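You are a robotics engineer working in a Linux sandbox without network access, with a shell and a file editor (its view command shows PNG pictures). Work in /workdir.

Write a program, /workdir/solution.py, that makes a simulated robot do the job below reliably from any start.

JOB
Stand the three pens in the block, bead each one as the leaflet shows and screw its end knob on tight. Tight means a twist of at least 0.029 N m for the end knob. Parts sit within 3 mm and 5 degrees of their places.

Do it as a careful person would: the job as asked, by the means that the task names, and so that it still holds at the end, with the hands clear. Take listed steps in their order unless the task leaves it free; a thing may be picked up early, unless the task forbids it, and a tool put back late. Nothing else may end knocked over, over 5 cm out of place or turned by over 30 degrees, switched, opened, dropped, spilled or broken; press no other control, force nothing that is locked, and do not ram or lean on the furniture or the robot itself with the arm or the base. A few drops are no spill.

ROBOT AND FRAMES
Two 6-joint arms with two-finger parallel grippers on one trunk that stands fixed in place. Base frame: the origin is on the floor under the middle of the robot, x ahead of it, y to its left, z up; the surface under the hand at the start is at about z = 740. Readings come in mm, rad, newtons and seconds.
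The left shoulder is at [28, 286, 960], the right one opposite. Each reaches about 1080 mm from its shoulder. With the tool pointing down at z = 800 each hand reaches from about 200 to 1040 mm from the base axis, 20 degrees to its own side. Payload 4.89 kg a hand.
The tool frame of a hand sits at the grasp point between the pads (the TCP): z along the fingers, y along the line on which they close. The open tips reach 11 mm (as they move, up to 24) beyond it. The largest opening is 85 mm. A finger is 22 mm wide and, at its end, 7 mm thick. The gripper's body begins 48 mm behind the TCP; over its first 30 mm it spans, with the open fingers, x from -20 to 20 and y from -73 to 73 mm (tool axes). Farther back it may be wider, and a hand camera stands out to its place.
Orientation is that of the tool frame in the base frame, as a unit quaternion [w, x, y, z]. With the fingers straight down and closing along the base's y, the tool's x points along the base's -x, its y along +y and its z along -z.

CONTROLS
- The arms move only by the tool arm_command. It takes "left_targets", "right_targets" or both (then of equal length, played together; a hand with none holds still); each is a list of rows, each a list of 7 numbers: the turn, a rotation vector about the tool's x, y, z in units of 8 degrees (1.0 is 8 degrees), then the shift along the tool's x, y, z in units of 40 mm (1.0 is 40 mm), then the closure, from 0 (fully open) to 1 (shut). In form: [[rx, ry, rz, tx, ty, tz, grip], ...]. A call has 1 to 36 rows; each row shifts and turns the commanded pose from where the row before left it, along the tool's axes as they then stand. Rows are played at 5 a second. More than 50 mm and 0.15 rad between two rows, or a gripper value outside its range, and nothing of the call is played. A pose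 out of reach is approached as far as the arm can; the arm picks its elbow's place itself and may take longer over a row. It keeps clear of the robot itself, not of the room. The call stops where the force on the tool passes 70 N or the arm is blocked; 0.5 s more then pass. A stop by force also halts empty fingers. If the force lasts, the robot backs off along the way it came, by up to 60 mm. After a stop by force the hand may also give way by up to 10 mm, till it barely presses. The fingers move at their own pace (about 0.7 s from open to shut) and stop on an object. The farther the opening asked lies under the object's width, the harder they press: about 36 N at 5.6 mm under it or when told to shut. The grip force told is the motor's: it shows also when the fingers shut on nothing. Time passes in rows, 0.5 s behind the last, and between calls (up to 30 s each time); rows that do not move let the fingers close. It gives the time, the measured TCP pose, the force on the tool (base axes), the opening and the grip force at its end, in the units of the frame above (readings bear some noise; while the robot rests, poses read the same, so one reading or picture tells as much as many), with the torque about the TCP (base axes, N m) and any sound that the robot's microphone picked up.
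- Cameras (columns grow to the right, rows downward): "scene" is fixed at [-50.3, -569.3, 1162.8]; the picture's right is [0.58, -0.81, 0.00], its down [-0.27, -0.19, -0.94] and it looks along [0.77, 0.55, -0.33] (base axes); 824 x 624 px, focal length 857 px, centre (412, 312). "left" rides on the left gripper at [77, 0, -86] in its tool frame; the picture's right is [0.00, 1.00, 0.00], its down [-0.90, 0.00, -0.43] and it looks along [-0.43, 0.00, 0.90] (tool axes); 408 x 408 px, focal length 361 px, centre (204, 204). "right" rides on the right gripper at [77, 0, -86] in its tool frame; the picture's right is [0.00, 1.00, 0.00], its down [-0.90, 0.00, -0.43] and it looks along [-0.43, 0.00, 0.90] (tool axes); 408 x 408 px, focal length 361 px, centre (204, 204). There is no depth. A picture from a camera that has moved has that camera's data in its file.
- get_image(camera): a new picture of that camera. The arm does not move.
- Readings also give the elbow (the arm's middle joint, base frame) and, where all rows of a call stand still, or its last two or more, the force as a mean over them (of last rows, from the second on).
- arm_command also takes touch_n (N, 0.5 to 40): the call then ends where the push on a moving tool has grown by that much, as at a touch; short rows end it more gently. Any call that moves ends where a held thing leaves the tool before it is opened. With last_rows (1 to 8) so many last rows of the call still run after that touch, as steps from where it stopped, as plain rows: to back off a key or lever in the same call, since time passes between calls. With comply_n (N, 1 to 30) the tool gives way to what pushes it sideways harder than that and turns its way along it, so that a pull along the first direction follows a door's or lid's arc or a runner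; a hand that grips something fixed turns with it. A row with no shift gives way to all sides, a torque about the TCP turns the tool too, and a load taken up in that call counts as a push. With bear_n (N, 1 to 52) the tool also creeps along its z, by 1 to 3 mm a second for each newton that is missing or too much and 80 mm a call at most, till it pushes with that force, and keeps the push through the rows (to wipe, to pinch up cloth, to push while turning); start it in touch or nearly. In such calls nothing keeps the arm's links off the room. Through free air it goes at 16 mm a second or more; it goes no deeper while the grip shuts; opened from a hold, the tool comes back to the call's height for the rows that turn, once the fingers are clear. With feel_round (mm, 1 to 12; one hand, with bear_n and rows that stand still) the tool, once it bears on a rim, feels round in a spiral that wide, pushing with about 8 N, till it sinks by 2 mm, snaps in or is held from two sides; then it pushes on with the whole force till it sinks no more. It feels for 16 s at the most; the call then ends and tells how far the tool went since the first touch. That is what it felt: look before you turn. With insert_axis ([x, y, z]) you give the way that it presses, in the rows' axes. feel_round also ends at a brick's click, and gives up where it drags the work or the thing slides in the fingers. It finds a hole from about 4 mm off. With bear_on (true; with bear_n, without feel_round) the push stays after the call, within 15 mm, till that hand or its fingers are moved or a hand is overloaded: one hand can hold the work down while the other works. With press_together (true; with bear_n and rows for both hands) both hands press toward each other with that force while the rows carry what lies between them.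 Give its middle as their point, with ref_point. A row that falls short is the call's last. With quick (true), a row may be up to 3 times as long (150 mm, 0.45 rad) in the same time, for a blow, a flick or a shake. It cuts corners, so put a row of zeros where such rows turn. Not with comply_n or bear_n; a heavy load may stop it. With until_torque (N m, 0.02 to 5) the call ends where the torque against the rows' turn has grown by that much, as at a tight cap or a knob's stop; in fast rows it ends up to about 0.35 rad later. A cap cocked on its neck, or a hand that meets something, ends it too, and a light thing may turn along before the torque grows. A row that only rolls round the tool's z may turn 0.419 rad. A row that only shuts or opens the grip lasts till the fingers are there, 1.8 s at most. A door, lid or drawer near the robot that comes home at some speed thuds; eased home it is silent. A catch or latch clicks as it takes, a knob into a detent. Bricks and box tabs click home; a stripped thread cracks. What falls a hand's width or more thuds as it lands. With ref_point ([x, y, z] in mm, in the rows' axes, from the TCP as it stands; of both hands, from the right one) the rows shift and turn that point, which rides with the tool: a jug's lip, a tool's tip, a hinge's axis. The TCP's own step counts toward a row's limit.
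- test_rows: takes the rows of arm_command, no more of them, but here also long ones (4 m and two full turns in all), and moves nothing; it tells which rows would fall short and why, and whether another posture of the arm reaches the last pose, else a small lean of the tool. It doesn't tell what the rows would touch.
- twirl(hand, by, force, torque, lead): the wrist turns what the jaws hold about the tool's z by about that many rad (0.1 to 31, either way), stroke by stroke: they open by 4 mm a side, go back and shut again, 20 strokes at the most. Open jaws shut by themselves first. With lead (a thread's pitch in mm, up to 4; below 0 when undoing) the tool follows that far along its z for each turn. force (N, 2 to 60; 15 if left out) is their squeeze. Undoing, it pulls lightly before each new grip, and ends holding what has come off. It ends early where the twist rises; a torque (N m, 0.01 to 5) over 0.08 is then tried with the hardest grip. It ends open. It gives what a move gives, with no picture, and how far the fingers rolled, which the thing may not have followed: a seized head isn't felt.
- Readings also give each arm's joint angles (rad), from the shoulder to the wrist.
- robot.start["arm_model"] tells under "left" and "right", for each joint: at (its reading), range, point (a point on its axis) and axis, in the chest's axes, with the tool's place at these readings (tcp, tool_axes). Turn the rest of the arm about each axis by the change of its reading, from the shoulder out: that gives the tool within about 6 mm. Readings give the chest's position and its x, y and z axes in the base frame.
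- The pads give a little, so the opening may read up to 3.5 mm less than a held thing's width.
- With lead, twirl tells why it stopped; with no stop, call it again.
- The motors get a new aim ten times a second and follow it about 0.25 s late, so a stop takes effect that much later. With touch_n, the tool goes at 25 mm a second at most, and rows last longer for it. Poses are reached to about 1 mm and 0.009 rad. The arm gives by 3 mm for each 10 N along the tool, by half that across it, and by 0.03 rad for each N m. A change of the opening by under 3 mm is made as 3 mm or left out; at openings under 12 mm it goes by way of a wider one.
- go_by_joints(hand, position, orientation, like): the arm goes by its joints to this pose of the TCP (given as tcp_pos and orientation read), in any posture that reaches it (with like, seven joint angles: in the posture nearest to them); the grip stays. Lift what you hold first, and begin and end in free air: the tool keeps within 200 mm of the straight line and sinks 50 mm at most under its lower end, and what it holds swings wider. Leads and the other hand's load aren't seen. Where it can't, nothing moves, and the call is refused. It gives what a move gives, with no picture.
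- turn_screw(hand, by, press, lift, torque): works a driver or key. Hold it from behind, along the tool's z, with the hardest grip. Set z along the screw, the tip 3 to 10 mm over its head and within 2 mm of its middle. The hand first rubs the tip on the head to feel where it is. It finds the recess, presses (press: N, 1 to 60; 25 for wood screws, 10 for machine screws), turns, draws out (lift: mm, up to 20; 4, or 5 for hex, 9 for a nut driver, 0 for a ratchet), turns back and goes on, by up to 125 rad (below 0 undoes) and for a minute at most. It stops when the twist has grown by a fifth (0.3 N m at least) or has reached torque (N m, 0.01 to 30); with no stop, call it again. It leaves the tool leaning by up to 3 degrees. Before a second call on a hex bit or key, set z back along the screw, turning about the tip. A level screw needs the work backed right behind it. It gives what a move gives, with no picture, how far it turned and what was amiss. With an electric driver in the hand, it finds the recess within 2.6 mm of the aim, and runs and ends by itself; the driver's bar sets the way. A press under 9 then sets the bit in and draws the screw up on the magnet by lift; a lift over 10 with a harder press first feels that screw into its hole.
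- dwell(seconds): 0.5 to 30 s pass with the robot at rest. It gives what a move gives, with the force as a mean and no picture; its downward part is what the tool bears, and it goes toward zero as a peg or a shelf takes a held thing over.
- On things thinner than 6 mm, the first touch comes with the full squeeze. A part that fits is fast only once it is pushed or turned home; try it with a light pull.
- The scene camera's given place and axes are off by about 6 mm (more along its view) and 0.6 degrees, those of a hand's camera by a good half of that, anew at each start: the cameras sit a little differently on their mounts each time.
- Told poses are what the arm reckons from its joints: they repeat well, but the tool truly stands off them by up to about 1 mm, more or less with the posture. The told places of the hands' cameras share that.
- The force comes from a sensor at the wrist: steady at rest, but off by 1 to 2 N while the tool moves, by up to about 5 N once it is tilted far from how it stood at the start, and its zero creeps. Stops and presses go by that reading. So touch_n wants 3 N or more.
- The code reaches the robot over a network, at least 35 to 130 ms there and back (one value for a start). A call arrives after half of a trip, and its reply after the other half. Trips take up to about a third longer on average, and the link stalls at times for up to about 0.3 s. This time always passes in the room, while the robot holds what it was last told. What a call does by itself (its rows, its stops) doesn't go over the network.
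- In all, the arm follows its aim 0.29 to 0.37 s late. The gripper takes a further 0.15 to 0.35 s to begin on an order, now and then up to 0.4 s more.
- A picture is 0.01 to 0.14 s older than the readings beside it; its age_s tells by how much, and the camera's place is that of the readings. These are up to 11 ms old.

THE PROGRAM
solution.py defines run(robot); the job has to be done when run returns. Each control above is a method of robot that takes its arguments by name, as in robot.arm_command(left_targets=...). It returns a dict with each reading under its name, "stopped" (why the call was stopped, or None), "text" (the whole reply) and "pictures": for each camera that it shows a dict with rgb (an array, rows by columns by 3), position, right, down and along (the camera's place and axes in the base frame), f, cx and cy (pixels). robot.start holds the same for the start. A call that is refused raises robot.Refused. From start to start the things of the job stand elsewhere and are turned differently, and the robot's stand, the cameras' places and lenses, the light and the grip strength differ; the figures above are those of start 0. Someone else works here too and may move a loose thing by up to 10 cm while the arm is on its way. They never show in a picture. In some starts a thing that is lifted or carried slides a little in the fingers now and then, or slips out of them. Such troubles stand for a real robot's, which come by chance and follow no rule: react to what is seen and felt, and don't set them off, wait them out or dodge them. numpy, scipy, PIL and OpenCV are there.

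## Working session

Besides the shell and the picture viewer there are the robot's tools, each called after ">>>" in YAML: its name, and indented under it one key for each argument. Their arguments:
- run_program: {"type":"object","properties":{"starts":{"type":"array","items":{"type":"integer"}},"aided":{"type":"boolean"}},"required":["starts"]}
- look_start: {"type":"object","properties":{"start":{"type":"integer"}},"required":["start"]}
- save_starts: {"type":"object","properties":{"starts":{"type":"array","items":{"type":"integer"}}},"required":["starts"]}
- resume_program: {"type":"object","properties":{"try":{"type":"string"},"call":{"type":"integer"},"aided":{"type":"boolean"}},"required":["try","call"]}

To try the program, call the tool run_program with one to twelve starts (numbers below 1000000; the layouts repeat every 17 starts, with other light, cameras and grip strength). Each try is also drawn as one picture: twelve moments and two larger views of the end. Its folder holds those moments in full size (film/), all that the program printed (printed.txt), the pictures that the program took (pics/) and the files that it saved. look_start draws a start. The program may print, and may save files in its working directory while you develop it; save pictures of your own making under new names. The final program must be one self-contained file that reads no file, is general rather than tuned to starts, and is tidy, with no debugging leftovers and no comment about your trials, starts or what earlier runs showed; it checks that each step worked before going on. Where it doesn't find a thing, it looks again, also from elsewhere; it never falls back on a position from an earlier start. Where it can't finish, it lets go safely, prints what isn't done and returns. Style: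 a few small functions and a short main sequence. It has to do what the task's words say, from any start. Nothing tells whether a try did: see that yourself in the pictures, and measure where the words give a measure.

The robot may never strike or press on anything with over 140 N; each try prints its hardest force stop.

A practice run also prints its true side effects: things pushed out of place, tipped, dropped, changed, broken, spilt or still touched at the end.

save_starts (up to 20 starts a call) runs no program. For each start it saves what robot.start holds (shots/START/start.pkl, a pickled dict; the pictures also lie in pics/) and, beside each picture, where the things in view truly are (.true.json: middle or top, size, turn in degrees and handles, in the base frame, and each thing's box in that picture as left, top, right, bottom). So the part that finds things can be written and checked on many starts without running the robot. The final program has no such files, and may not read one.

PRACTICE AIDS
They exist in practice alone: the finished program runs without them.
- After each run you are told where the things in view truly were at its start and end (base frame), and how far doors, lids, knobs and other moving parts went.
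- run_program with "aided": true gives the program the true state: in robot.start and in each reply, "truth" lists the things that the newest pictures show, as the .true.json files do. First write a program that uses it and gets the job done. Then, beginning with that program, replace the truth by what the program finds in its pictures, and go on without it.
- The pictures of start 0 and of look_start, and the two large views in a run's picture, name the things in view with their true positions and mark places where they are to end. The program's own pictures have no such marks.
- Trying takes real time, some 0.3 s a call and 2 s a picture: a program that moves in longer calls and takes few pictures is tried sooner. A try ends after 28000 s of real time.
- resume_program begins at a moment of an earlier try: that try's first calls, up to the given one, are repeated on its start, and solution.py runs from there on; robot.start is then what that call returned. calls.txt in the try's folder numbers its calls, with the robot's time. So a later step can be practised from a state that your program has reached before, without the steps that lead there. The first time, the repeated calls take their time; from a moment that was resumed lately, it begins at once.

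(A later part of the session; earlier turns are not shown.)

```bash
cd /workdir && wc -l src/*.py && cat src/a_base.py src/b_view.py
```

```text
  129 src/a_base.py
  130 src/b_view.py
  331 src/c_find.py
  324 src/d_arm.py
  475 src/e_job.py
 1389 total
"""Stand three beadable pens in their block, bead them as the leaflet shows, screw the end knobs tight.

Lengths are in mm and angles in degrees, in the base frame unless said otherwise.
"""
from collections import namedtuple
from contextlib import contextmanager, suppress
from itertools import combinations, product

import cv2
import numpy as np
from scipy.optimize import least_squares
from scipy.spatial.transform import Rotation

# The leaflet: the pens from left to right as seen from the heart, their beads from the bottom up.
LEAFLET = {"pink": ("white", "pink", "purple"),
           "teal": ("yellow", "teal", "black"),
           "black": ("orange", "blue", "green")}
KNOB = "brass"
TIGHT = .029                                     # N m

# Colours as log ratios to a grey ground: lightness, red over green, yellow over blue.
COLOURS = {"white": (.15, 0, .02), "black": (-1., 0, -.03), "blue": (-.35, -.37, -.66),
           "pink": (-.05, .43, .03), "teal": (-.35, -.76, -.39), "orange": (-.3, .48, .77),
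           "yellow": (-.1, .115, .85), "green": (-.35, -.5, .26), "purple": (-.25, .26, -.36),
           "brass": (-.35, .18, .7), "walnut": (-.83, .22, .24)}

X, Y, UP = np.eye(3)
TABLE, MAT_TOP, BLOCK_TOP = 740., 748., 787.
BLOCK_SIZE, MAT_SIZE = np.array([190., 71., 47.]), np.array([270., 230., 9.5])
HOLES = np.outer([-1, 0, 1], 62 * X)
DEPTH = 40.
SEAT = BLOCK_TOP - DEPTH
BARREL, PEN_GRASP, COLLAR, PEN_LENGTH = (14., 80.), 54., 82., 135.    # from the pen's tip
BARREL_MIDDLE = np.mean(BARREL) * UP


class Trouble(Exception):
    """A step did not come out as it should."""


def cheapest(options):
    """The choice of least cost among (cost, choice) pairs, or None."""
    return min(options, key=lambda option: option[0], default=(0, None))[1]


# ---------------------------------------------------------------- geometry

def unit(v):
    return v / np.maximum(np.linalg.norm(v, axis=-1, keepdims=True), 1e-9)


def turn(degrees):
    """The rotation matrix of a rotation vector."""
    return cv2.Rodrigues(np.radians(np.asarray(degrees, float)))[0]


def rotation_vector(axes):
    return Rotation.from_matrix(axes).as_rotvec(degrees=True)


def level(heading):
    """Level unit vectors with these headings."""
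    a = np.radians(heading)
    return np.stack([np.cos(a), np.sin(a), 0 * a], -1)


def bearing(v):
    return np.degrees(np.arctan2(v[1], v[0]))


def slant(v):
    """The angle between a unit vector and the vertical."""
    return np.degrees(np.arccos(np.clip(v[2], -1, 1)))


def leaning(heading, tilt):
    """The rotation that leans the vertical by tilt toward heading."""
    return turn(tilt * level(heading + 90.))


class Pose:
    def __init__(self, p, axes=np.eye(3)):
        self.p, self.axes = np.array(p, float), axes
        self.x, self.y, self.z = axes.T

    def __call__(self, points):
        return self.p + points @ self.axes.T

    def local(self, points):
        return (points - self.p) @ self.axes

    def moved(self, shift, rotation=(0, 0, 0)):
        return Pose(self.p + shift, turn(rotation) @ self.axes)

    def __matmul__(self, other):
        return Pose(self(other.p), self.axes @ other.axes)

    def inverse(self):
        return Pose(self.local(np.zeros(3)), self.axes.T)


class Shape:
    """A convex body, given by its corners. It is narrowest along its y."""

    def __init__(self, points):
        self.points = points
        _, self.width, self.height = np.ptp(points, axis=0)


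def lathe(profile, sides=24):
    """A body from (height, radius) pairs about its z."""
    return Shape(np.vstack([z * UP + r * level(np.arange(sides) * 360 / sides) for z, r in profile]))


def ball(radius, height):
    top = np.arcsin(height / 2 / radius)
    return lathe([(radius * np.sin(a), radius * np.cos(a)) for a in np.linspace(-top, top, 11)])


SMALL, LARGE = ball(7.9, 14), ball(9.9, 18)
HEXAGON = lathe([(-7, 7), (-4, 10), (4, 10), (7, 7)], 6)
KNOB_SHAPE = lathe([(-7, 5), (-3, 5.8), (3, 5.9), (6.2, 4.8), (7, 3.5)])
SHAPES = {"white": SMALL, "black": SMALL, "blue": SMALL, "pink": LARGE, "teal": LARGE, "orange": LARGE,
          "yellow": HEXAGON, "green": HEXAGON, "purple": HEXAGON, KNOB: KNOB_SHAPE}
BLOCK_SHAPE = Shape(BLOCK_SIZE * list(product((-.5, .5), (-.5, .5), (-1, 0))))
BARREL_SHAPE = lathe([(BARREL[0], 5), (BARREL[1], 5)])
CONE_SHAPE = lathe([(0, .8), (BARREL[0], 4.6)])
ROD_RADIUS = 1.1
ROD_SHAPE = lathe([(COLLAR + 4, ROD_RADIUS), (PEN_LENGTH, ROD_RADIUS)])


# ---------------------------------------------------------------- pictures

def finger_points(opening):
    """Points on the outside of the finger at +y, in the tool frame."""
    inner = opening / 2
    drop = 57 - np.sqrt(57 ** 2 - (inner - 5) ** 2)
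    depth, half_x, outer = np.array([(-48, 20, 55 - .6 * inner), (-22, 15, 31), (0, 11.5, 18),
                                     (17, 11, 14), (18, 11, 8), (24, 11, 7)]).T
    rim = np.array([(x, y) for x in np.linspace(-1, 1, 7) for y in np.linspace(0, 1, 4) if abs(x) == 1 or y in (0, 1)])
    return np.vstack([np.c_[rim[:, 0] * np.interp(z, depth, half_x), inner + rim[:, 1] * np.interp(z, depth, outer),
                            np.full(len(rim), z - drop)] for z in (24, 21, 17, 12, 6, 0, -7, -14, -22, -30, -39, -48)])


def opponent(rgb):
    r, g, b = np.moveaxis(rgb, -1, 0)
    return np.stack([(r + g + b) / 3, r - g, (r + g) / 2 - b], -1)


class View:
    """A hand camera's picture in log colours. Its arm's mount is the camera's true pose in the told one."""

    def __init__(self, picture, arm):
        self.arm, self.tool = arm, arm.pose
        self.told = Pose(picture["position"], np.array([picture["right"], picture["down"], picture["along"]]).T)
        self.f, self.centre = picture["f"], np.array([picture["cx"], picture["cy"]]) - .5
        rgb = cv2.GaussianBlur(picture["rgb"].astype("f"), (0, 0), .6) + 12
        self.free = np.ones(rgb.shape[:2], "f")
        for side in (1, -1):
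            finger = self.project(self.tool(finger_points(arm.gap) * [1, side, 1]))
            cv2.fillConvexPoly(self.free, cv2.convexHull(finger.astype("i")), 0)
        self.free = cv2.erode(self.free, np.ones((13, 13)))
        ground = rgb[self.free > 0][::7]
        light, a, b = opponent(np.log(ground)).T
        grey = (np.hypot(a, b) < .4) & (light >= np.quantile(light, .9) - .7)
        rgb /= np.median(ground[grey] if grey.any() else ground, 0)
        self.image, self.linear = opponent(np.log(rgb)), opponent(rgb)

    @property
    def eye(self):
        return self.told(self.arm.mount.p)

    def project(self, points):
        q = self.arm.mount.local(self.told.local(points))
        return self.centre + self.f * q[..., :2] / np.maximum(q[..., 2:], 1)

    def read(self, pixels, image=None):
        """The image's values at these pixel places, zero outside it."""
        image = self.image if image is None else image
        count = pixels.size // 2
        table = np.zeros((count // 256 + 1, 256, 2), "f")
        table.reshape(-1, 2)[:count] = pixels.reshape(-1, 2)
        values = cv2.remap(image, table, None, cv2.INTER_LINEAR).reshape((-1,) + image.shape[2:])
        return values[:count].reshape(pixels.shape[:-1] + image.shape[2:])

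    def colours(self, points):
        return self.read(self.project(points))

    def shows(self, points):
        return self.read(self.project(points), self.free) > .99


def likeness(values, colour):
    """How well these log colours agree with a named colour, from 0 to 1."""
    light, *chroma = COLOURS[colour]
    strength = float(np.hypot(*chroma))
    u, v = np.float32(chroma) / strength
    dl, da, db = np.moveaxis(values - np.float32(COLOURS[colour]), -1, 0)
    if colour == "black":
        dl = np.maximum(dl, 0)
    return np.exp(-.5 * ((dl / (.3 if strength < .1 else .6)) ** 2 + ((da * u + db * v) / (.12 + .2 * strength)) ** 2
                         + ((db * u - da * v) / .1) ** 2))


def contrast(a, b):
    """The difference of two log colours; lightness counts for less, since shadows change it."""
    d = (a - b) ** 2
    return np.sqrt(.25 * d[..., 0] + d[..., 1] + d[..., 2])


def outline(view, pose, shape, count=48):
    """Body points along the shape's outline in a view, with their pixel places and outward normals."""
    pixels = view.project(pose(shape.points))
    order = cv2.convexHull(pixels.astype("f"), returnPoints=False)[:, 0]
    start, end = order, np.roll(order, -1)
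    sides = pixels[end] - pixels[start]
    along = np.r_[0, np.cumsum(np.linalg.norm(sides, axis=1))]
    place = np.interp((np.arange(count) + .5) * along[-1] / count, along, np.arange(len(along)))
    k, share = place.astype(int), place[:, None] % 1
    points = (1 - share) * shape.points[start[k]] + share * shape.points[end[k]]
    return points, view.project(pose(points)), unit(sides[k][:, ::-1] * [1, -1])


def edges(view, pixels, normals, colour, reach):
    """How far along each normal the colour ends, and a weight for each of these edges."""
    steps = np.arange(-reach - 2, reach + 2.01, .5)
    lines = pixels[:, None] + steps[:, None] * normals[:, None]
    like, values = likeness(view.read(lines), colour), view.read(lines, view.linear)
    gate = np.minimum(2 * like[:, :-8] + .02, 1) * np.minimum(1.7 - 1.5 * like[:, 8:], 1)
    strength = contrast(values[:, 5:-3], values[:, 3:-5]) * gate
    steps = steps[4:-4]
    best = (strength * np.exp(-.5 * (steps / reach) ** 2)).argmax(1)
    near = strength ** 3 * (abs(steps - steps[best, None]) < 1.1) + 1e-18
    peak = strength.max(1)
    weight = np.minimum(peak / max(np.median(peak), .01), 1)
    return near @ steps / near.sum(1), weight * (view.read(pixels, view.free) > .99)


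def fit_outline(views, pose, pieces, slack, reaches=(7, 4, 3, 2, 2), axes=np.eye(3)):
    """Move a body of (shape, colour) pieces until their outlines lie on those colours' edges in all views.

    slack is how far it is expected to shift along and turn about each of the axes.
    Returns the pose and the share of the outline that found an edge.
    """
    moves = np.kron(np.eye(2), axes.T) * np.array(slack)[:, None]
    for reach in reaches:
        rows, found = [], []
        for view, (shape, colour) in product(views, pieces):
            points, pixels, normals = outline(view, pose, shape)
            probes = [view.project(pose.moved(d[:3], d[3:])(points)) for d in moves / 20]
            rows.append(np.einsum("knd,nd->nk", probes - pixels, normals) * 20)
            found.append(edges(view, pixels, normals, colour, reach))
        slope, (offset, weight) = np.vstack(rows), np.hstack(found)
        step = np.zeros(6)
        for spread in (reach, reach / 2, .7, .5):
            w = weight / (1 + ((offset - slope @ step) / spread) ** 2)
            step = np.linalg.solve(slope.T * w @ slope + np.eye(6), slope.T * w @ offset)
        pose = pose.moved(*(step @ moves).reshape(2, 3))
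    return pose, np.mean((weight > .15) * np.exp(-.5 * ((offset - slope @ step) / .6) ** 2))
```

```bash
cd /workdir && cat src/c_find.py
```

```text
def grid(xs, ys, z=0.):
    x, y = np.meshgrid(xs, ys, indexing="ij")
    return np.stack([x, y, np.full(x.shape, z)], -1)


# ---------------------------------------------------------------- finding things on the table

CELL = 2.
PLAN = grid(np.arange(300, 1000, CELL), np.arange(-520, 520, CELL))


def mosaic(views, height):
    """The plane at this height seen from above, each place from the view that faces it best."""
    points = PLAN + height * UP
    facing = np.array([view.shows(points) * unit(view.eye - points)[..., 2] for view in views])
    best = facing.argmax(0)
    return sum(view.colours(points) * ((best == k) & (facing[k] > 0))[..., None] for k, view in enumerate(views))


def nearness(points, place, spread):
    """A weight that falls from 1 as the points lie farther from a place on the table."""
    return 1 / (1 + np.sum((points - place)[..., :2] ** 2, -1) / spread ** 2)


def shifted(image, offset):
    return np.roll(image, tuple(-np.round(offset[:2] / CELL).astype(int)), (0, 1))


def best_match(score, headings, height):
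    """The pose at which score(axes), a map over the plan, is highest, and that score."""
    peaks = []
    for heading in headings:
        values = score(turn(heading * UP))
        peaks.append((values.max(), values.argmax(), heading))
    value, cell, heading = max(peaks)
    return Pose(PLAN.reshape(-1, 3)[cell] + height * UP, turn(heading * UP)), value


def find_block(views):
    """The middle of the block's top: three dark holes in a row, each ringed by walnut."""
    plan = mosaic(views, BLOCK_TOP)
    light, wood = cv2.blur(plan[..., 0], (3, 3)), likeness(cv2.blur(plan, (3, 3)), "walnut")
    ring = 11 * level(np.arange(0, 360, 45))
    dark = np.min([shifted(light, d) for d in ring], 0) - light
    holes = cv2.blur(np.sqrt(np.clip(dark, 0, 1.2) * np.mean([shifted(wood, d) for d in ring], 0)), (3, 3))
    block, score = best_match(lambda axes: np.prod([shifted(holes, axes @ d) for d in HOLES], 0),
                              np.arange(0, 180, 2), BLOCK_TOP)
    if score < .2:
        raise Trouble("the block is not in sight")
    return block


def trace_block(views, last):
    """The block's rough pose, from a slab of walnut near its last place; pens may hide its holes."""
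    wood = cv2.blur(likeness(mosaic(views, BLOCK_TOP), "walnut"), (3, 3))
    near = np.linalg.norm((PLAN - last.p)[..., :2], axis=-1) < 120

    def score(axes):
        *top, left, right = (sum(shifted(wood, axes @ (x, y, 0)) for x in np.linspace(-90, 90, 10))
                             for y in (-31, -12, 12, 31, -52, 52))
        return near * (sum(top) / 4 - np.maximum(left, right))
    block, _ = best_match(score, bearing(last.x) + np.arange(-60, 61, 2), BLOCK_TOP)
    return block if abs(block(HOLES) - last(HOLES)).max() > 12 else last


def measure_block(views, rough):
    """The block's pose from its outline in close views, where these show clearly that it has shifted."""
    block, quality = fit_outline(views, rough, [(BLOCK_SHAPE, "walnut")], (5, 5, 0, 0, 0, 3), (25, 15, 10, 7, 4, 3, 2))
    return block if quality > .2 and abs(block(HOLES) - rough(HOLES)).max() > 1.2 else rough


def hole_pixel(view, place):
    """Where the middle of an empty hole near this place is in the picture, or None."""
    patch = grid(*2 * [np.arange(-10, 10.1, .25)])
    ring = level(np.arange(0, 360, 15))
    light = cv2.blur(view.colours(place + patch)[..., 0], (25, 25))
    place = place + patch.reshape(-1, 3)[light.argmin()]
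    for _ in range(4):
        wood = np.median(view.colours(place + 8.5 * ring)[:, 0])
        dark = np.clip((.7 - np.exp(view.colours(place + patch)[..., 0] - wood)) / .2, 0, 1)
        dark *= np.linalg.norm(patch, axis=-1) < 7
        place = place + np.tensordot(dark, patch, 2) / (dark.sum() + 1e-9)
    if 70 < dark.sum() / 16 < 115 and view.shows(place + 8 * ring).all():
        return view.project(place)


def sight_holes(views, block):
    return [(view, hole, pixel) for view in views for hole in HOLES
            if (pixel := hole_pixel(view, block(hole))) is not None]


def calibrate(arm, views, block):
    """Fit the camera's mount and the block's pose to the holes as they are seen from several sides."""
    seen = sight_holes(views, block)

    def misfit(x):
        arm.mount = Pose(x[:3], turn(x[3:6]))
        pose = block.moved(x[6:9], x[9] * UP)
        return np.concatenate([view.project(pose(hole)) - pixel for view, hole, pixel in seen]
                              + [.2 * x / [2.5, 2.5, 4, .25, .25, .25, 9, 9, 1, 5]])
    x = least_squares(misfit, np.zeros(10), loss="soft_l1", f_scale=.3).x
    if len(seen) < 12 or np.median(abs(misfit(x)[:-10])) > .4:
        arm.mount = Pose((0, 0, 0))
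        raise Trouble(f"the {arm.name} camera does not see the block's holes well")
    return block.moved(x[6:9], x[9] * UP)


def heart_side(views, block):
    """The block's pose turned so that the heart faces its -y, which puts the leaflet's left pen at -x."""
    patch = grid(np.linspace(-5, 5, 5), np.linspace(-4, 4, 5)).reshape(-1, 3)[:, [0, 2, 1]] - [0, 35.5, 22]
    votes = []
    for pose in (block, block.moved(0, 180 * UP)):
        for view in views:
            spots = pose(np.array([patch, patch + 35 * X, patch - 35 * X]))
            if unit(view.eye - spots[0, 0]) @ -pose.y > .2 and view.shows(spots).all():
                heart, *beside = np.median(view.colours(spots)[..., 0], 1)
                votes.append((heart - min(beside) > .25) == (pose is block))
    if len(votes) < 2 or abs(np.mean(votes) - .5) < .2:
        raise Trouble("the block's heart is not in sight")
    return block if np.mean(votes) > .5 else block.moved(0, 180 * UP)


def find_mat(views):
    """The middle of the bead mat's top, from its narrow wooden rim."""
    warmth = mosaic(views, MAT_TOP)[..., 2]
    rim = cv2.blur(np.minimum(cv2.morphologyEx(warmth, cv2.MORPH_TOPHAT, np.ones((6, 6))), .2), (2, 2), anchor=(0, 0))
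    marks = [np.array(d) * (MAT_SIZE - 5) / 2 for t in np.linspace(-.9, .9, 9)
             for d in ((t, 1, 0), (t, -1, 0), (1, t, 0), (-1, t, 0))]
    mat, score = best_match(lambda axes: sum(shifted(rim, axes @ d) for d in marks) / len(marks),
                            np.arange(0, 180, 1.5), MAT_TOP)
    if score < .07:
        raise Trouble("the bead mat is not in sight")
    return mat


def find_barrel(views, colour, height, odds):
    """The likeliest middle of a lying pen's barrel as it appears at this height, with its x along the pen."""
    like = cv2.blur(likeness(mosaic(views, height), colour), (3, 3))

    def score(axes):
        line = sum(shifted(like, axes[:, 0] * t) for t in np.linspace(-28, 28, 8)) / 8
        beside = np.maximum(shifted(line, 13 * axes[:, 1]), shifted(line, -13 * axes[:, 1]))
        return odds * (line - beside - .15 * (shifted(like, 40 * axes[:, 0]) + shifted(like, -40 * axes[:, 0])))
    return best_match(score, np.arange(0, 180, 3), height)[0]


def crossing(eyes, points):
    """The point nearest to the rays from these eyes through these points."""
    across = [np.eye(3) - np.outer(d, d) for d in unit(np.array(points) - eyes)]
    return np.linalg.solve(sum(across), sum(a @ eye for a, eye in zip(across, eyes)))


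def pointing(p, z):
    """A pose at p with this z and a level y."""
    return Pose(p, leaning(bearing(z), slant(z)) @ turn(bearing(z) * UP))


def pen_pieces(colour):
    return [(BARREL_SHAPE, colour), (ROD_SHAPE, KNOB), (CONE_SHAPE, KNOB)]


def sight_pen(views, colour, odds):
    """A lying pen's rough pose (at its tip, z toward the rod) from high views."""
    barrel = find_barrel(views, colour, TABLE + 18, odds)
    rod = np.outer(np.arange(COLLAR + 20, PEN_LENGTH - 5, 2), UP)
    ways = [pointing(barrel.p - np.mean(BARREL) * z, z) for z in (barrel.x, -barrel.x)]

    def shine(pen):
        return sum(np.median([likeness(view.colours(pen(rod + d * Y)), KNOB) for d in range(-6, 7)], 1).max()
                   for view in views if view.shows(pen(rod)).all())
    return max(ways, key=shine)


def measure_pen(views, colour, place):
    """The pose of a pen that lies near this place, from close views."""
    barrels = [find_barrel([view], colour, place[2], nearness(PLAN, place, 100)) for view in views]
    half, middle = np.ptp(BARREL) / 2, np.mean(BARREL)
    a, b = (crossing([view.eye for view in views], [q.p + s * np.sign(q.x @ barrels[0].x) * q.x for q in barrels])
            for s in (-half, half))
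    pen = pointing((a + b) / 2 - middle * unit(b - a), unit(b - a))
    pen, _ = fit_outline(views, pen, [(BARREL_SHAPE, colour)], (3, 3, 3, 2, 2, 2), (10, 6, 4))
    (quality, pen), (other, _) = sorted(
        (fit_outline(views, way, pen_pieces(colour), (3, 3, 3, 2, 2, 2))[::-1]
         for way in (pen, pointing(pen(2 * middle * UP), -pen.z))), key=lambda fit: -fit[0])
    if quality < .45 or other > .85 * quality:
        raise Trouble(f"the {colour} pen is not seen clearly")
    return pointing(pen.p, pen.z)


def barrel_shows(view, pen, colour):
    """Whether a good stretch of a pen's barrel is seen at this pose."""
    points = pen(np.outer(np.arange(*BARREL), UP))
    return np.sum(view.shows(points) & (likeness(view.colours(points), colour) > .1)) > 15


def pen_slide(view, pen):
    """How far a held pen has slid toward its tip, from where its barrel meets the brass cone and collar."""
    slides = np.arange(-10, 36, .25)
    heights = np.add.outer(BARREL, [-1, 1]).reshape(4, 1) - slides
    cone, front, back, collar = view.colours(pen(heights[..., None] * UP))[..., 2]
    score = np.convolve(cone - front + collar - back, np.ones(7), "same")
    return slides[score.argmax()]


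def roundness(view, points, radius):
    """How well the picture's edges run round each of these points at this radius, from -1 to 1."""
    light = cv2.GaussianBlur(view.image[..., 0], (0, 0), .7)
    dx, dy = (cv2.Sobel(light, -1, *order, scale=1 / 8) for order in ((1, 0), (0, 1)))
    grain = np.dstack([dx * dx - dy * dy, 2 * dx * dy]) / (dx * dx + dy * dy + .006 ** 2)[..., None]
    headings = np.arange(0, 360, 20)[:, None]
    rim = view.project(points) + radius * view.f / view.told.local(points)[:, 2, None] * level(headings)[..., :2]
    return (view.read(rim, grain) * level(2 * headings)[..., :2]).sum(-1).mean(0)


def blob_scores(view, points):
    """For each kind of part, how much the view looks as if one had its middle at each of these points."""
    middles = view.project(points)
    spokes = view.f / view.told.local(points)[:, 2, None] * level(np.arange(0, 360, 30))[:, None, :2]
    scores = {}
    for shape in set(SHAPES.values()):
        inside, limb, outside = (middles + spokes * (shape.width / 2 + d) for d in (-2.7, -.3, 3.3))
        ground = view.read(outside)
        steps = np.maximum(contrast(view.read(inside), ground), contrast(view.read(limb), ground))
        edge = 1 / np.mean(1 / (.01 + steps), 0)
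        for kind in (kind for kind in SHAPES if SHAPES[kind] is shape):
            like = likeness(view.image, kind)
            spill = 0 if kind == "white" else view.read(outside, like).mean(0)
            scores[kind] = edge * (view.read(inside, like).mean(0) * (1 - spill)) ** 2
    for kind in ("white", "black"):
        scores[kind] *= np.clip(2.5 * roundness(view, points, SMALL.width / 2 - .5) - .6, 0, 1.5)
    return scores


def part_shows(views, kind, pose):
    """Whether the outline and the colour of a part are seen at this pose. White is the table's colour too."""
    fit, quality = fit_outline(views, pose, [(SHAPES[kind], kind)], (.4, .4, .4, 0, 0, 0), (5, 5, 5))
    ring = .3 * SHAPES[kind].width * level(np.arange(0, 360, 30))
    like = min(likeness(view.colours(pose.p + ring @ view.told.axes.T), kind).mean() for view in views)
    return np.linalg.norm(fit.p - pose.p) < 2 and like > .25 and quality > (.42 if kind == "white" else .3)


def spot_parts(views, ground, possible):
    """For each kind of part its likely places as (score, place). ground holds a point for each cell of the plan."""
    points = ground + 7 * UP
    totals, seen = {kind: 0 for kind in SHAPES}, .5
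    for view in views:
        shown = (cv2.erode(view.shows(points).astype("B"), np.ones((9, 9))) > 0) & possible
        seen = seen + shown
        for kind, values in blob_scores(view, points[shown]).items():
            score = np.zeros(shown.shape, "f")
            score[shown] = values
            totals[kind] += shown * (score + cv2.dilate(score, np.ones((3, 3)))) / 2
    places = {}
    for kind, total in totals.items():
        score = total / seen
        peaks = (score == cv2.dilate(score, np.ones((11, 11)))) & (score > .015)
        places[kind] = sorted(zip(score[peaks], points[peaks]), key=lambda found: -found[0])[:6]
    return places


def bore_evidence(views, kind, centre, axes):
    """For each of these axes, how well dark mouths show where that would put the part's bore."""
    ring = level(np.arange(0, 360, 45))
    across = unit(np.cross(axes, (.01, .02, 1)))
    rings = ring[:, :1] * across[:, None] + ring[:, 1:2] * np.cross(axes, across)[:, None]
    evidence = 0
    for view, end in product(views, (-1,) if kind == KNOB else (-1, 1)):
        mouths = centre + end * SHAPES[kind].height / 2 * axes
        facing = np.clip(end * axes @ unit(view.eye - centre) - .1, 0, .5) * 2
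        inner, outer = (view.colours(mouths[:, None] + r * rings)[..., 0] for r in (1.1, 3.3))
        evidence += facing * (np.tanh((np.quantile(outer, .3, axis=1) - inner.mean(1)) / .5) - .2)
    return evidence / len(views)


def likely_bores(views, kind, centre):
    """The ways a loose part's bore may point: the one that looks best, and those in which the part can rest."""
    spiral = np.arange(6000)
    height = 1 - spiral / 3000
    axes = level(spiral * 137.508) * np.sqrt(1 - height ** 2)[:, None] + np.outer(height, UP)
    bores = [axes[bore_evidence(views, kind, centre, axes).argmax()]]
    if SHAPES[kind] not in (SMALL, LARGE):
        lying = product((90, 129) if kind == KNOB else (90,), range(0, 360 if kind == KNOB else 180, 30))
        bores += [leaning(heading, tilt) @ UP for tilt, heading in [(0, 0), *lying]]
    return bores


def measure_part(views, kind, place, upright=False):
    """The pose of a bead or knob near this place, its z along the bore, from close views."""
    shape = SHAPES[kind]
    blob = shape if shape in (SMALL, LARGE) else ball(shape.width / 2 + 1, 13)
    centre = fit_outline(views, Pose(place), [(blob, kind)], (3, 3, 3, 0, 0, 0), (10, 7, 4, 3))[0].p
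    slack = (1, 1, 1) + 3 * (0 if blob is shape else 4 if shape is HEXAGON else .7,)
    bores, fits = [UP] if upright else likely_bores(views, kind, centre), []
    for bore, roll in product(bores, (0, 15, 30, 45) if shape is HEXAGON else (0,)):
        start = pointing(centre, bore).moved(0, roll * bore)
        pose, quality = fit_outline(views, start, [(shape, kind)], slack, (3, 3, 2, 2))
        fits.append((quality + .4 * bore_evidence(views, kind, pose.p, pose.z[None])[0], pose))
    pose = max(fits, key=lambda fit: fit[0])[1]
    if not part_shows(views, kind, pose):
        raise Trouble(f"the {kind} part is not where it seemed to be")
    if kind != KNOB and pose.z[2] < 0:
        pose = pose.moved(0, 180 * pose.x)
    return pose


def measure_rod(views, seat, covered):
    """The pose of the pen that stands at this seat, from the rod above the height that beads cover."""
    def shine(points):
        sides = [[likeness(view.colours(points + d * view.told.x), KNOB) for d in (0, -2.6, 2.6)] for view in views]
        return np.mean([middle - (left + right) / 2 for middle, left, right in sides], 0)
    axes = unit(grid(*2 * [np.arange(-8, 8.1, .4)], PEN_LENGTH).reshape(-1, 3))
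    bare = np.linspace(max(covered + 2, PEN_LENGTH - 25), PEN_LENGTH - 1, 8)
    axis = axes[shine(seat + axes[:, None] * bare[:, None]).mean(1).argmax()]
    rod = lathe([(covered, ROD_RADIUS), (PEN_LENGTH, ROD_RADIUS)])
    pen, quality = fit_outline(views, pointing(seat, axis), [(rod, KNOB)], (.3, .3, .7, .4, .4, 0), (3, 2, 2))
    within, beyond = (shine(pen(np.outer(heights, UP))).mean() for heights in (bare, PEN_LENGTH + np.arange(7, 12)))
    if quality < .3 or within < .1 or beyond > .6 * within:
        raise Trouble("no pen is seen seated in the hole")
    return pen


def slippage(view, shape, pose):
    """How far a held part's outline is from where it was taken."""
    shifts, scores = np.arange(-9, 9.1, .2), []
    for shift in shifts:
        _, pixels, normals = outline(view, pose.moved(shift * view.tool.x), shape)
        steps = contrast(view.read(pixels - 1.5 * normals), view.read(pixels + 1.5 * normals))
        scores.append(np.sum(np.minimum(steps, .4) * (view.read(pixels, view.free) > .99)))
    return shifts[np.argmax(scores)]
```

```bash
cd /workdir && cat src/d_arm.py
```

```text
# ---------------------------------------------------------------- the arms

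WIDE = 85.                                       # the fingers' largest opening
TIP = 24.                                        # how far the nearly shut fingers reach beyond the TCP
EYE, SIGHT = np.array([77., 0, -86]), np.array([-.43, 0, .903])    # the hand camera, in the tool frame
Load = namedtuple("Load", "kind pose")           # a held part or pen ("pink pen") and its pose in the hand
Posture = namedtuple("Posture", "reachable spin links")


def attitude(spin, tilt=0.):
    """Tool axes: the camera faces the heading spin, and the fingers lean that way by tilt."""
    return leaning(spin, -tilt) @ turn(spin * UP) @ np.diag([-1., 1, -1])


def box_points(*spans):
    """Points about 12 mm apart on the faces of a box given by its three spans."""
    points = np.array(list(product(*(np.linspace(a, b, int((b - a) / 12) + 2) for a, b in spans))))
    return points[np.isclose(points[..., None], np.array(spans)).any((1, 2))]


# The gripper's body, the box on its back, the camera and the wrist, each 3 mm oversize.
HAND = np.vstack([box_points((-23, 23), (-70, 70), (-88, -48)), box_points((-60, -33), (-21, 21), (-128, -82)),
                  box_points((61, 103), (-17, 17), (-123, -80)),
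                  lathe([(z, 41 if z > -150 else 50) for z in range(-290, -80, 18)], 16).points])


class Arm:
    def __init__(self, robot, name, side):
        self.robot, self.name, self.side = robot, name, side
        self.shoulder = np.array([60., 420. * side, 960.])
        self.home = Pose((330, 540 * side, 1060), attitude(0))
        self.mount = Pose((0, 0, 0))
        self.offset = np.zeros(3)                # how far off this arm's own camera places the block
        self.opening, self.load = WIDE, None
        self.note(robot.start)
        self.aim = self.start = self.pose

    def note(self, reply):
        w, *xyz = reply[f"{self.name}_orientation"]
        self.pose = Pose(reply[f"{self.name}_tcp_pos"], Rotation.from_quat([*xyz, w]).as_matrix())
        self.gap, self.twist = reply[f"{self.name}_finger_gap"], reply[f"{self.name}_ft_torque"][2]

    @property
    def away(self):
        return np.linalg.norm(self.aim.p - self.home.p) > 10

    def outward(self, place):
        """The heading of the arm's plane when its wrist is over this place. The wrist rolls 170 either way from it."""
        d = place - self.shoulder
        return bearing(d) + self.side * np.degrees(np.arcsin(min(1, 134 / np.hypot(*d[:2]))))

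    def posture(self, tool):
        """Whether the arm reaches a tool pose, about what spin the wrist's roll gives it, and the links as rods."""
        wrist = tool.p - 242 * tool.z
        heading = self.outward(wrist)
        out, across = level(heading), level(heading + 90)
        knuckle = unit(np.cross(tool.z, across))
        roll = np.degrees(np.arctan2(-tool.y @ knuckle, -tool.x @ knuckle))
        forearm_end = wrist - 100 * knuckle + 127 * self.side * across
        u, v = (forearm_end - self.shoulder) @ out, forearm_end[2] - self.shoulder[2]
        span = np.hypot(u, v)
        rise = np.arctan2(v, u) + np.arccos(np.clip((425 ** 2 + span ** 2 - 392 ** 2) / (850 * span), -1, 1))
        elbow = self.shoulder + 425 * (np.cos(rise) * out + np.sin(rise) * UP)
        links = [(elbow - 150 * self.side * across, elbow, 65), (elbow, forearm_end, 45),
                 (forearm_end, wrist - 100 * knuckle, 48), (wrist - 120 * knuckle, wrist, 48),
                 (wrist - 20 * tool.z, tool(-105 * UP), 42), (tool(EYE - 14 * UP), tool(-100 * UP), 26),
                 (tool(-100 * UP), tool(10 * UP), 40)]
        supple = 250 < span < 808 and abs(roll) < 160 and abs(tool.z @ across) < .93
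        return Posture(supple and forearm_end[2] > TABLE + 100, heading + roll, links)

    def reaches(self, tool):
        return self.posture(tool).reachable

    def line(self, start, end, step=45.):
        """The poses of a straight move that keeps to the wrist's range of roll."""
        ends = []
        for tool in (start, end):
            lean = unit(np.cross(tool.z, UP)) * slant(-tool.z)
            spin, near = bearing(-turn(-lean) @ tool.x), self.posture(tool).spin
            ends.append(np.r_[tool.p, lean, near + (spin - near + 180) % 360 - 180])
        d = ends[1] - ends[0]
        count = int(max(np.linalg.norm(d[:3]) / step, (np.linalg.norm(d[3:6]) + abs(d[6])) / 8)) + 1
        return [Pose(q[:3], turn(q[3:6]) @ attitude(q[6])) for q in np.linspace(*ends, count + 1)[1:]]

    def play(self, path, **options):
        """Move through these poses. Tells whether the touch or twist that the options ask for ended the move."""
        rows = [[*rotation_vector(a.axes.T @ b.axes) / 8, *a.local(b.p) / 40, 1 - self.opening / WIDE]
                for a, b in zip([self.aim] + path, path)]
        for first in range(0, len(rows), 36):
            targets = {f"{self.name}_targets": np.array(rows[first:first + 36]).tolist()}
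            reply = self.robot.arm_command(**targets, **options)
            self.note(reply)
            if stopped := reply["stopped"]:
                self.aim = self.pose
                if not (options and "asked" in stopped):
                    raise Trouble(f"the {self.name} arm {stopped}")
                return True
        miss, skew = self.pose.p - path[-1].p, rotation_vector(self.pose.axes @ path[-1].axes.T)
        share = 1 if np.linalg.norm(miss) > 1.5 else .35
        self.aim = path[-1].moved(share * miss, share * skew)
        return False

    def go(self, *stops):
        """Move straight from pose to pose, come to rest, and make up for a miss at the end."""
        for _ in range(3):
            path = [q for a, b in zip((self.aim,) + stops, stops) for q in self.line(a, b)]
            self.play(path + 2 * path[-1:])
            if np.linalg.norm(self.pose.p - stops[-1].p) <= 1.5:
                return
            stops = stops[-1:]
        raise Trouble(f"the {self.name} arm falls short")

    def feel(self, tool, step, force=3):
        """Creep to a pose. Tells whether a touch ended the move early."""
        return self.play(self.line(self.aim, tool, step), touch_n=force)

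    def roll(self, angle, **options):
        """Turn the tool about its own axis, clockwise as seen from the wrist."""
        steps = np.linspace(0, angle, int(abs(angle) / 21) + 2)[1:]
        return self.play([self.aim @ Pose((0, 0, 0), turn(step * UP)) for step in steps], **options)

    def lift(self, height):
        self.go(self.aim.moved(height * UP))

    def grip(self, opening):
        self.opening = opening
        self.note(self.robot.arm_command(**{f"{self.name}_targets": [6 * [0.] + [1 - opening / WIDE]]}))

    def release(self, opening):
        self.grip(opening)
        self.load = None

    def snap(self):
        return View(self.robot.get_image(camera=self.name)["pictures"][self.name], self)


def arms_apart(first, second):
    """The least gap between two postures' links; the grippers, which come last, may meet."""
    a, b = (np.array([(*p, radius) for start, end, radius in posture.links for p in np.linspace(start, end, 12)])
            for posture in (first, second))
    gaps = np.linalg.norm(a[:, None, :3] - b[:, :3], axis=2) - a[:, None, 3] - b[:, 3]
    return min(gaps[:-12].min(), gaps[:, :-12].min())


# ---------------------------------------------------------------- what stands where

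def box_distance(points, pose, low, high):
    q = pose.local(points)
    q = np.maximum(np.array(low) - q, q - np.array(high))
    return np.linalg.norm(np.maximum(q, 0), axis=-1) + np.minimum(q.max(-1), 0)


def stack_height(beads):
    """How far above the pen's tip these beads end."""
    return COLLAR + sum(SHAPES[kind].height for kind in beads)


class Scene:
    """What is known of the table, and moves that keep clear of it."""

    def __init__(self, robot):
        self.arms = [Arm(robot, "left", 1), Arm(robot, "right", -1)]
        self.block = self.mat = None
        self.mishaps = 0                         # after each one the pictures are taken from other places
        self.back = np.inf                       # the leaflet, which leans back, stands beyond this x
        self.cradles = {}                        # pen colour: its pose as it lay in the rack
        self.lying = {}                          # pen colour: its pose now
        self.filled = set()                      # the colours of the pens that may be in their holes
        self.standing = {}                       # pen colour: the parts seen on it so far
        self.tight = set()                       # the colours of the pens whose knobs were felt to be tight
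        self.loose = {kind: [] for kind in SHAPES}    # likely places as (score, place), the best first
        self.misses = []                         # (kind, place) where a close look did not show the thing

    def other(self, arm):
        return self.arms[arm is self.arms[0]]

    def seat(self, colour, arm=None):
        """Where this pen's tip stands in the block, as an arm places it."""
        return self.block(HOLES[list(LEAFLET).index(colour)] - DEPTH * UP) + (arm.offset if arm else 0)

    def left_over(self, kind):
        """How many parts of a kind still lie loose."""
        taken = [part for parts in self.standing.values() for part in parts]
        taken += [arm.load.kind for arm in self.arms if arm.load]
        return (len(LEAFLET) if kind == KNOB else 1) - taken.count(kind)

    def ground(self, points, margin=0.):
        """The height of the table, mat or block under these points, each grown by the margin."""
        def within(pose, size):
            return (abs(pose.local(points)[..., :2]) < size[:2] / 2 + margin).all(-1)
        return np.select([within(self.block, BLOCK_SIZE), within(self.mat, MAT_SIZE - 10 - 4 * margin),
                          within(self.mat, MAT_SIZE)], [BLOCK_TOP, MAT_TOP, TABLE + MAT_SIZE[2]], TABLE)

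    def room(self, points, but=None, fixed=False):
        """How far each point is from the things on the table, but for the one lying at a given place."""
        gaps = [box_distance(points, self.block, BLOCK_SIZE * (-.5, -.5, -1), BLOCK_SIZE * (.5, .5, 0)),
                box_distance(points, self.mat, -MAT_SIZE / 2, MAT_SIZE / 2) + 99 * (points[..., 2] > MAT_TOP - 1)]
        back = self.back if but is None else max(self.back, but[0] + 10)
        gaps.append((back - points[..., 0]) * .94 + (points[..., 2] - TABLE) * .34)
        gaps += [box_distance(points, pen, (low, -27, near), (20, 27, far))
                 for pen in self.cradles.values() for low, near, far in ((15, 0, 101), (-3, 17, 25), (-3, 72, 80))]
        gaps += [box_distance(points, pen, 5 * UP, PEN_LENGTH * UP) - 6 for pen in self.lying.values()]
        for colour in self.filled:
            gaps.append(box_distance(points, Pose(self.seat(colour)), 0 * UP, (PEN_LENGTH - 3) * UP) - 13)
        for kind in [] if fixed else SHAPES:
            gaps += [np.linalg.norm(points - place, axis=-1) - SHAPES[kind].width / 2 - 2.5
                     for _, place in self.loose[kind][:self.left_over(kind)]
                     if but is None or np.linalg.norm(place - but) > 9]
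        return np.min(gaps, 0)

    def clearance(self, tool, opening, but=None, load=None):
        """The hand's least gap to the things on the table, and its least height over the ground."""
        finger = finger_points(opening)
        points = [HAND, finger, finger * (1, -1, 1)]
        if load and load.kind not in SHAPES:
            points.append(load.pose(np.outer(np.arange(-30, PEN_LENGTH + 1, 5), UP)))    # it may slide
        points = tool(np.vstack(points))
        return self.room(points, but).min(), (points[:, 2] - self.ground(points, 2)).min()

    def overhead(self, arm, tool):
        """The pose right above this one in which the hand and its load pass over the pens."""
        hang = TIP + 3 if slant(-tool.z) < 25 and not (arm.load and arm.load.kind not in SHAPES) else 70
        return tool.moved(max(0, SEAT + PEN_LENGTH + 15 + hang - tool.p[2]) * UP)

    def can_visit(self, arm, tool):
        """Whether the arm can come down to this pose, the end of its forearm keeping clear of the table's things."""
        posture = arm.posture(tool)
        return (posture.reachable and arm.reaches(self.overhead(arm, tool))
                and self.room(np.array(posture.links[2][:2]), fixed=True).min() > 75)

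    def travel(self, arm, tool):
        """Bring a hand to a pose, rising on the way no more than it has to."""
        ends = (arm.aim, tool)
        for height in np.linspace(min(end.p[2] for end in ends), max(self.overhead(arm, end).p[2] for end in ends), 6):
            first, last = (end.moved(max(0, height - end.p[2]) * UP) for end in ends)
            if self.mat is None or all(min(self.clearance(q, arm.opening, load=arm.load)) > 6 and arm.reaches(q)
                                       for q in arm.line(first, last, 12)):
                break
        arm.go(first, last, tool)

    def passage(self, arm, tool, other):
        """The stops on an arm's way from home to above a pose, past the other arm's posture, and the least gap."""
        ways = []
        for rise, swing in product((40, 110, 180, 0), (0, 150, 300)):
            above = self.overhead(arm, tool).moved(rise * UP)
            stops = [arm.home, above.moved(swing * arm.side * Y), above]
            postures = [arm.posture(q) for a, b in zip(stops, stops[1:]) for q in arm.line(a, b)]
            ways.append((stops, min(arms_apart(q, other) if q.reachable else -99 for q in postures)))
            if ways[-1][1] > 45:
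                break
        return max(ways, key=lambda way: way[1])

    def park(self, arm):
        other = self.other(arm)
        if arm.away and other.away:
            arm.go(*self.passage(arm, arm.aim, other.posture(other.aim))[0][::-1])
        elif arm.away:
            arm.go(self.overhead(arm, arm.aim), arm.home)

    def call(self, arm):
        """Make way for this arm."""
        self.park(self.other(arm))
        return arm

    def viewpoint(self, arm, target, spin, distance, tilt=0):
        """A clear pose from which the camera faces the target, as (cost, pose), or None."""
        for more, lean in sorted(product((0, 40, 80, 130), (0, 12, 24, 36, 48)), key=lambda m: m[0] + 3 * m[1]):
            axes = leaning(bearing(target - arm.shoulder), -lean) @ attitude(spin, tilt)
            tool = Pose(target - axes @ (EYE + (distance + more) * SIGHT), axes)
            sight = target + np.outer(np.arange(30, 120, 8), unit(tool(EYE) - target))
            if (self.can_visit(arm, tool) and (self.ground(sight, 7) < sight[:, 2]).all()
                    and min(self.clearance(tool, arm.opening, load=arm.load)) > 5):
                return more + 3 * lean, tool

    def look_around(self, arm, target, distance):
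        """Three pictures of a place from sides as far apart as may be."""
        spins = arm.outward(target) + np.arange(-150 + 10 * (self.mishaps % 3), 151, 30)
        options = [(spin, *found) for spin in spins if (found := self.viewpoint(arm, target, spin, distance))]
        if len(options) < 3:
            raise Trouble(f"the {arm.name} hand can't get a look at {np.round(target)}")
        best = min(combinations(options, 3), key=lambda three: sum(
            cost + 25 * abs(spin - arm.outward(target)) / 150 for spin, cost, _ in three) / 400
            + np.linalg.norm(sum(level(spin) for spin, _, _ in three)))
        views = []
        for _, _, tool in best:
            self.travel(arm, tool)
            views.append(arm.snap())
        return views

    def odds(self, kind, points, usual):
        """How likely a thing is at these points: more so near its usual place, less so where it was sought in vain."""
        doubts = [1 - .6 * nearness(points, place, 30) for missed, place in self.misses if missed == kind]
        astray = (points[..., 0] > self.back) | (self.ground(points, 20) == BLOCK_TOP) & (kind not in SHAPES)
        return nearness(points, usual, 300) * np.prod(doubts, 0) * np.where(astray, .4, 1)

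    @contextmanager
    def seeking(self, kind, place):
        """Note it when a close look at this place does not show the thing."""
        try:
            yield
        except Trouble:
            self.misses.append((kind, place))
            raise

    def notice(self, views):
        """Bring the likely places of loose parts up to date where these pictures show the table."""
        def shown(place):
            return sum(view.shows(place + 12 * level(np.arange(0, 360, 90))).all() for view in views) > 1
        ground = PLAN + self.ground(PLAN)[..., None] * UP
        possible = self.room(ground + 8 * UP, but=(self.back + 120) * X, fixed=True) > 5
        for kind, found in spot_parts(views, ground, possible).items():
            found = [(score * self.odds(kind, place, self.mat.p), place) for score, place in found]
            kept = [old for old in self.loose[kind]
                    if not shown(old[1]) and all(np.linalg.norm(old[1] - new[1]) > 15 for new in found)]
            self.loose[kind] = sorted(kept + found, key=lambda entry: -entry[0])

    def forget(self, kind, place):
        self.loose[kind] = [entry for entry in self.loose[kind] if np.linalg.norm(entry[1] - place) > 12]

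    def remember(self, kind, place):
        self.forget(kind, place)
        self.loose[kind].insert(0, (1., place))
```

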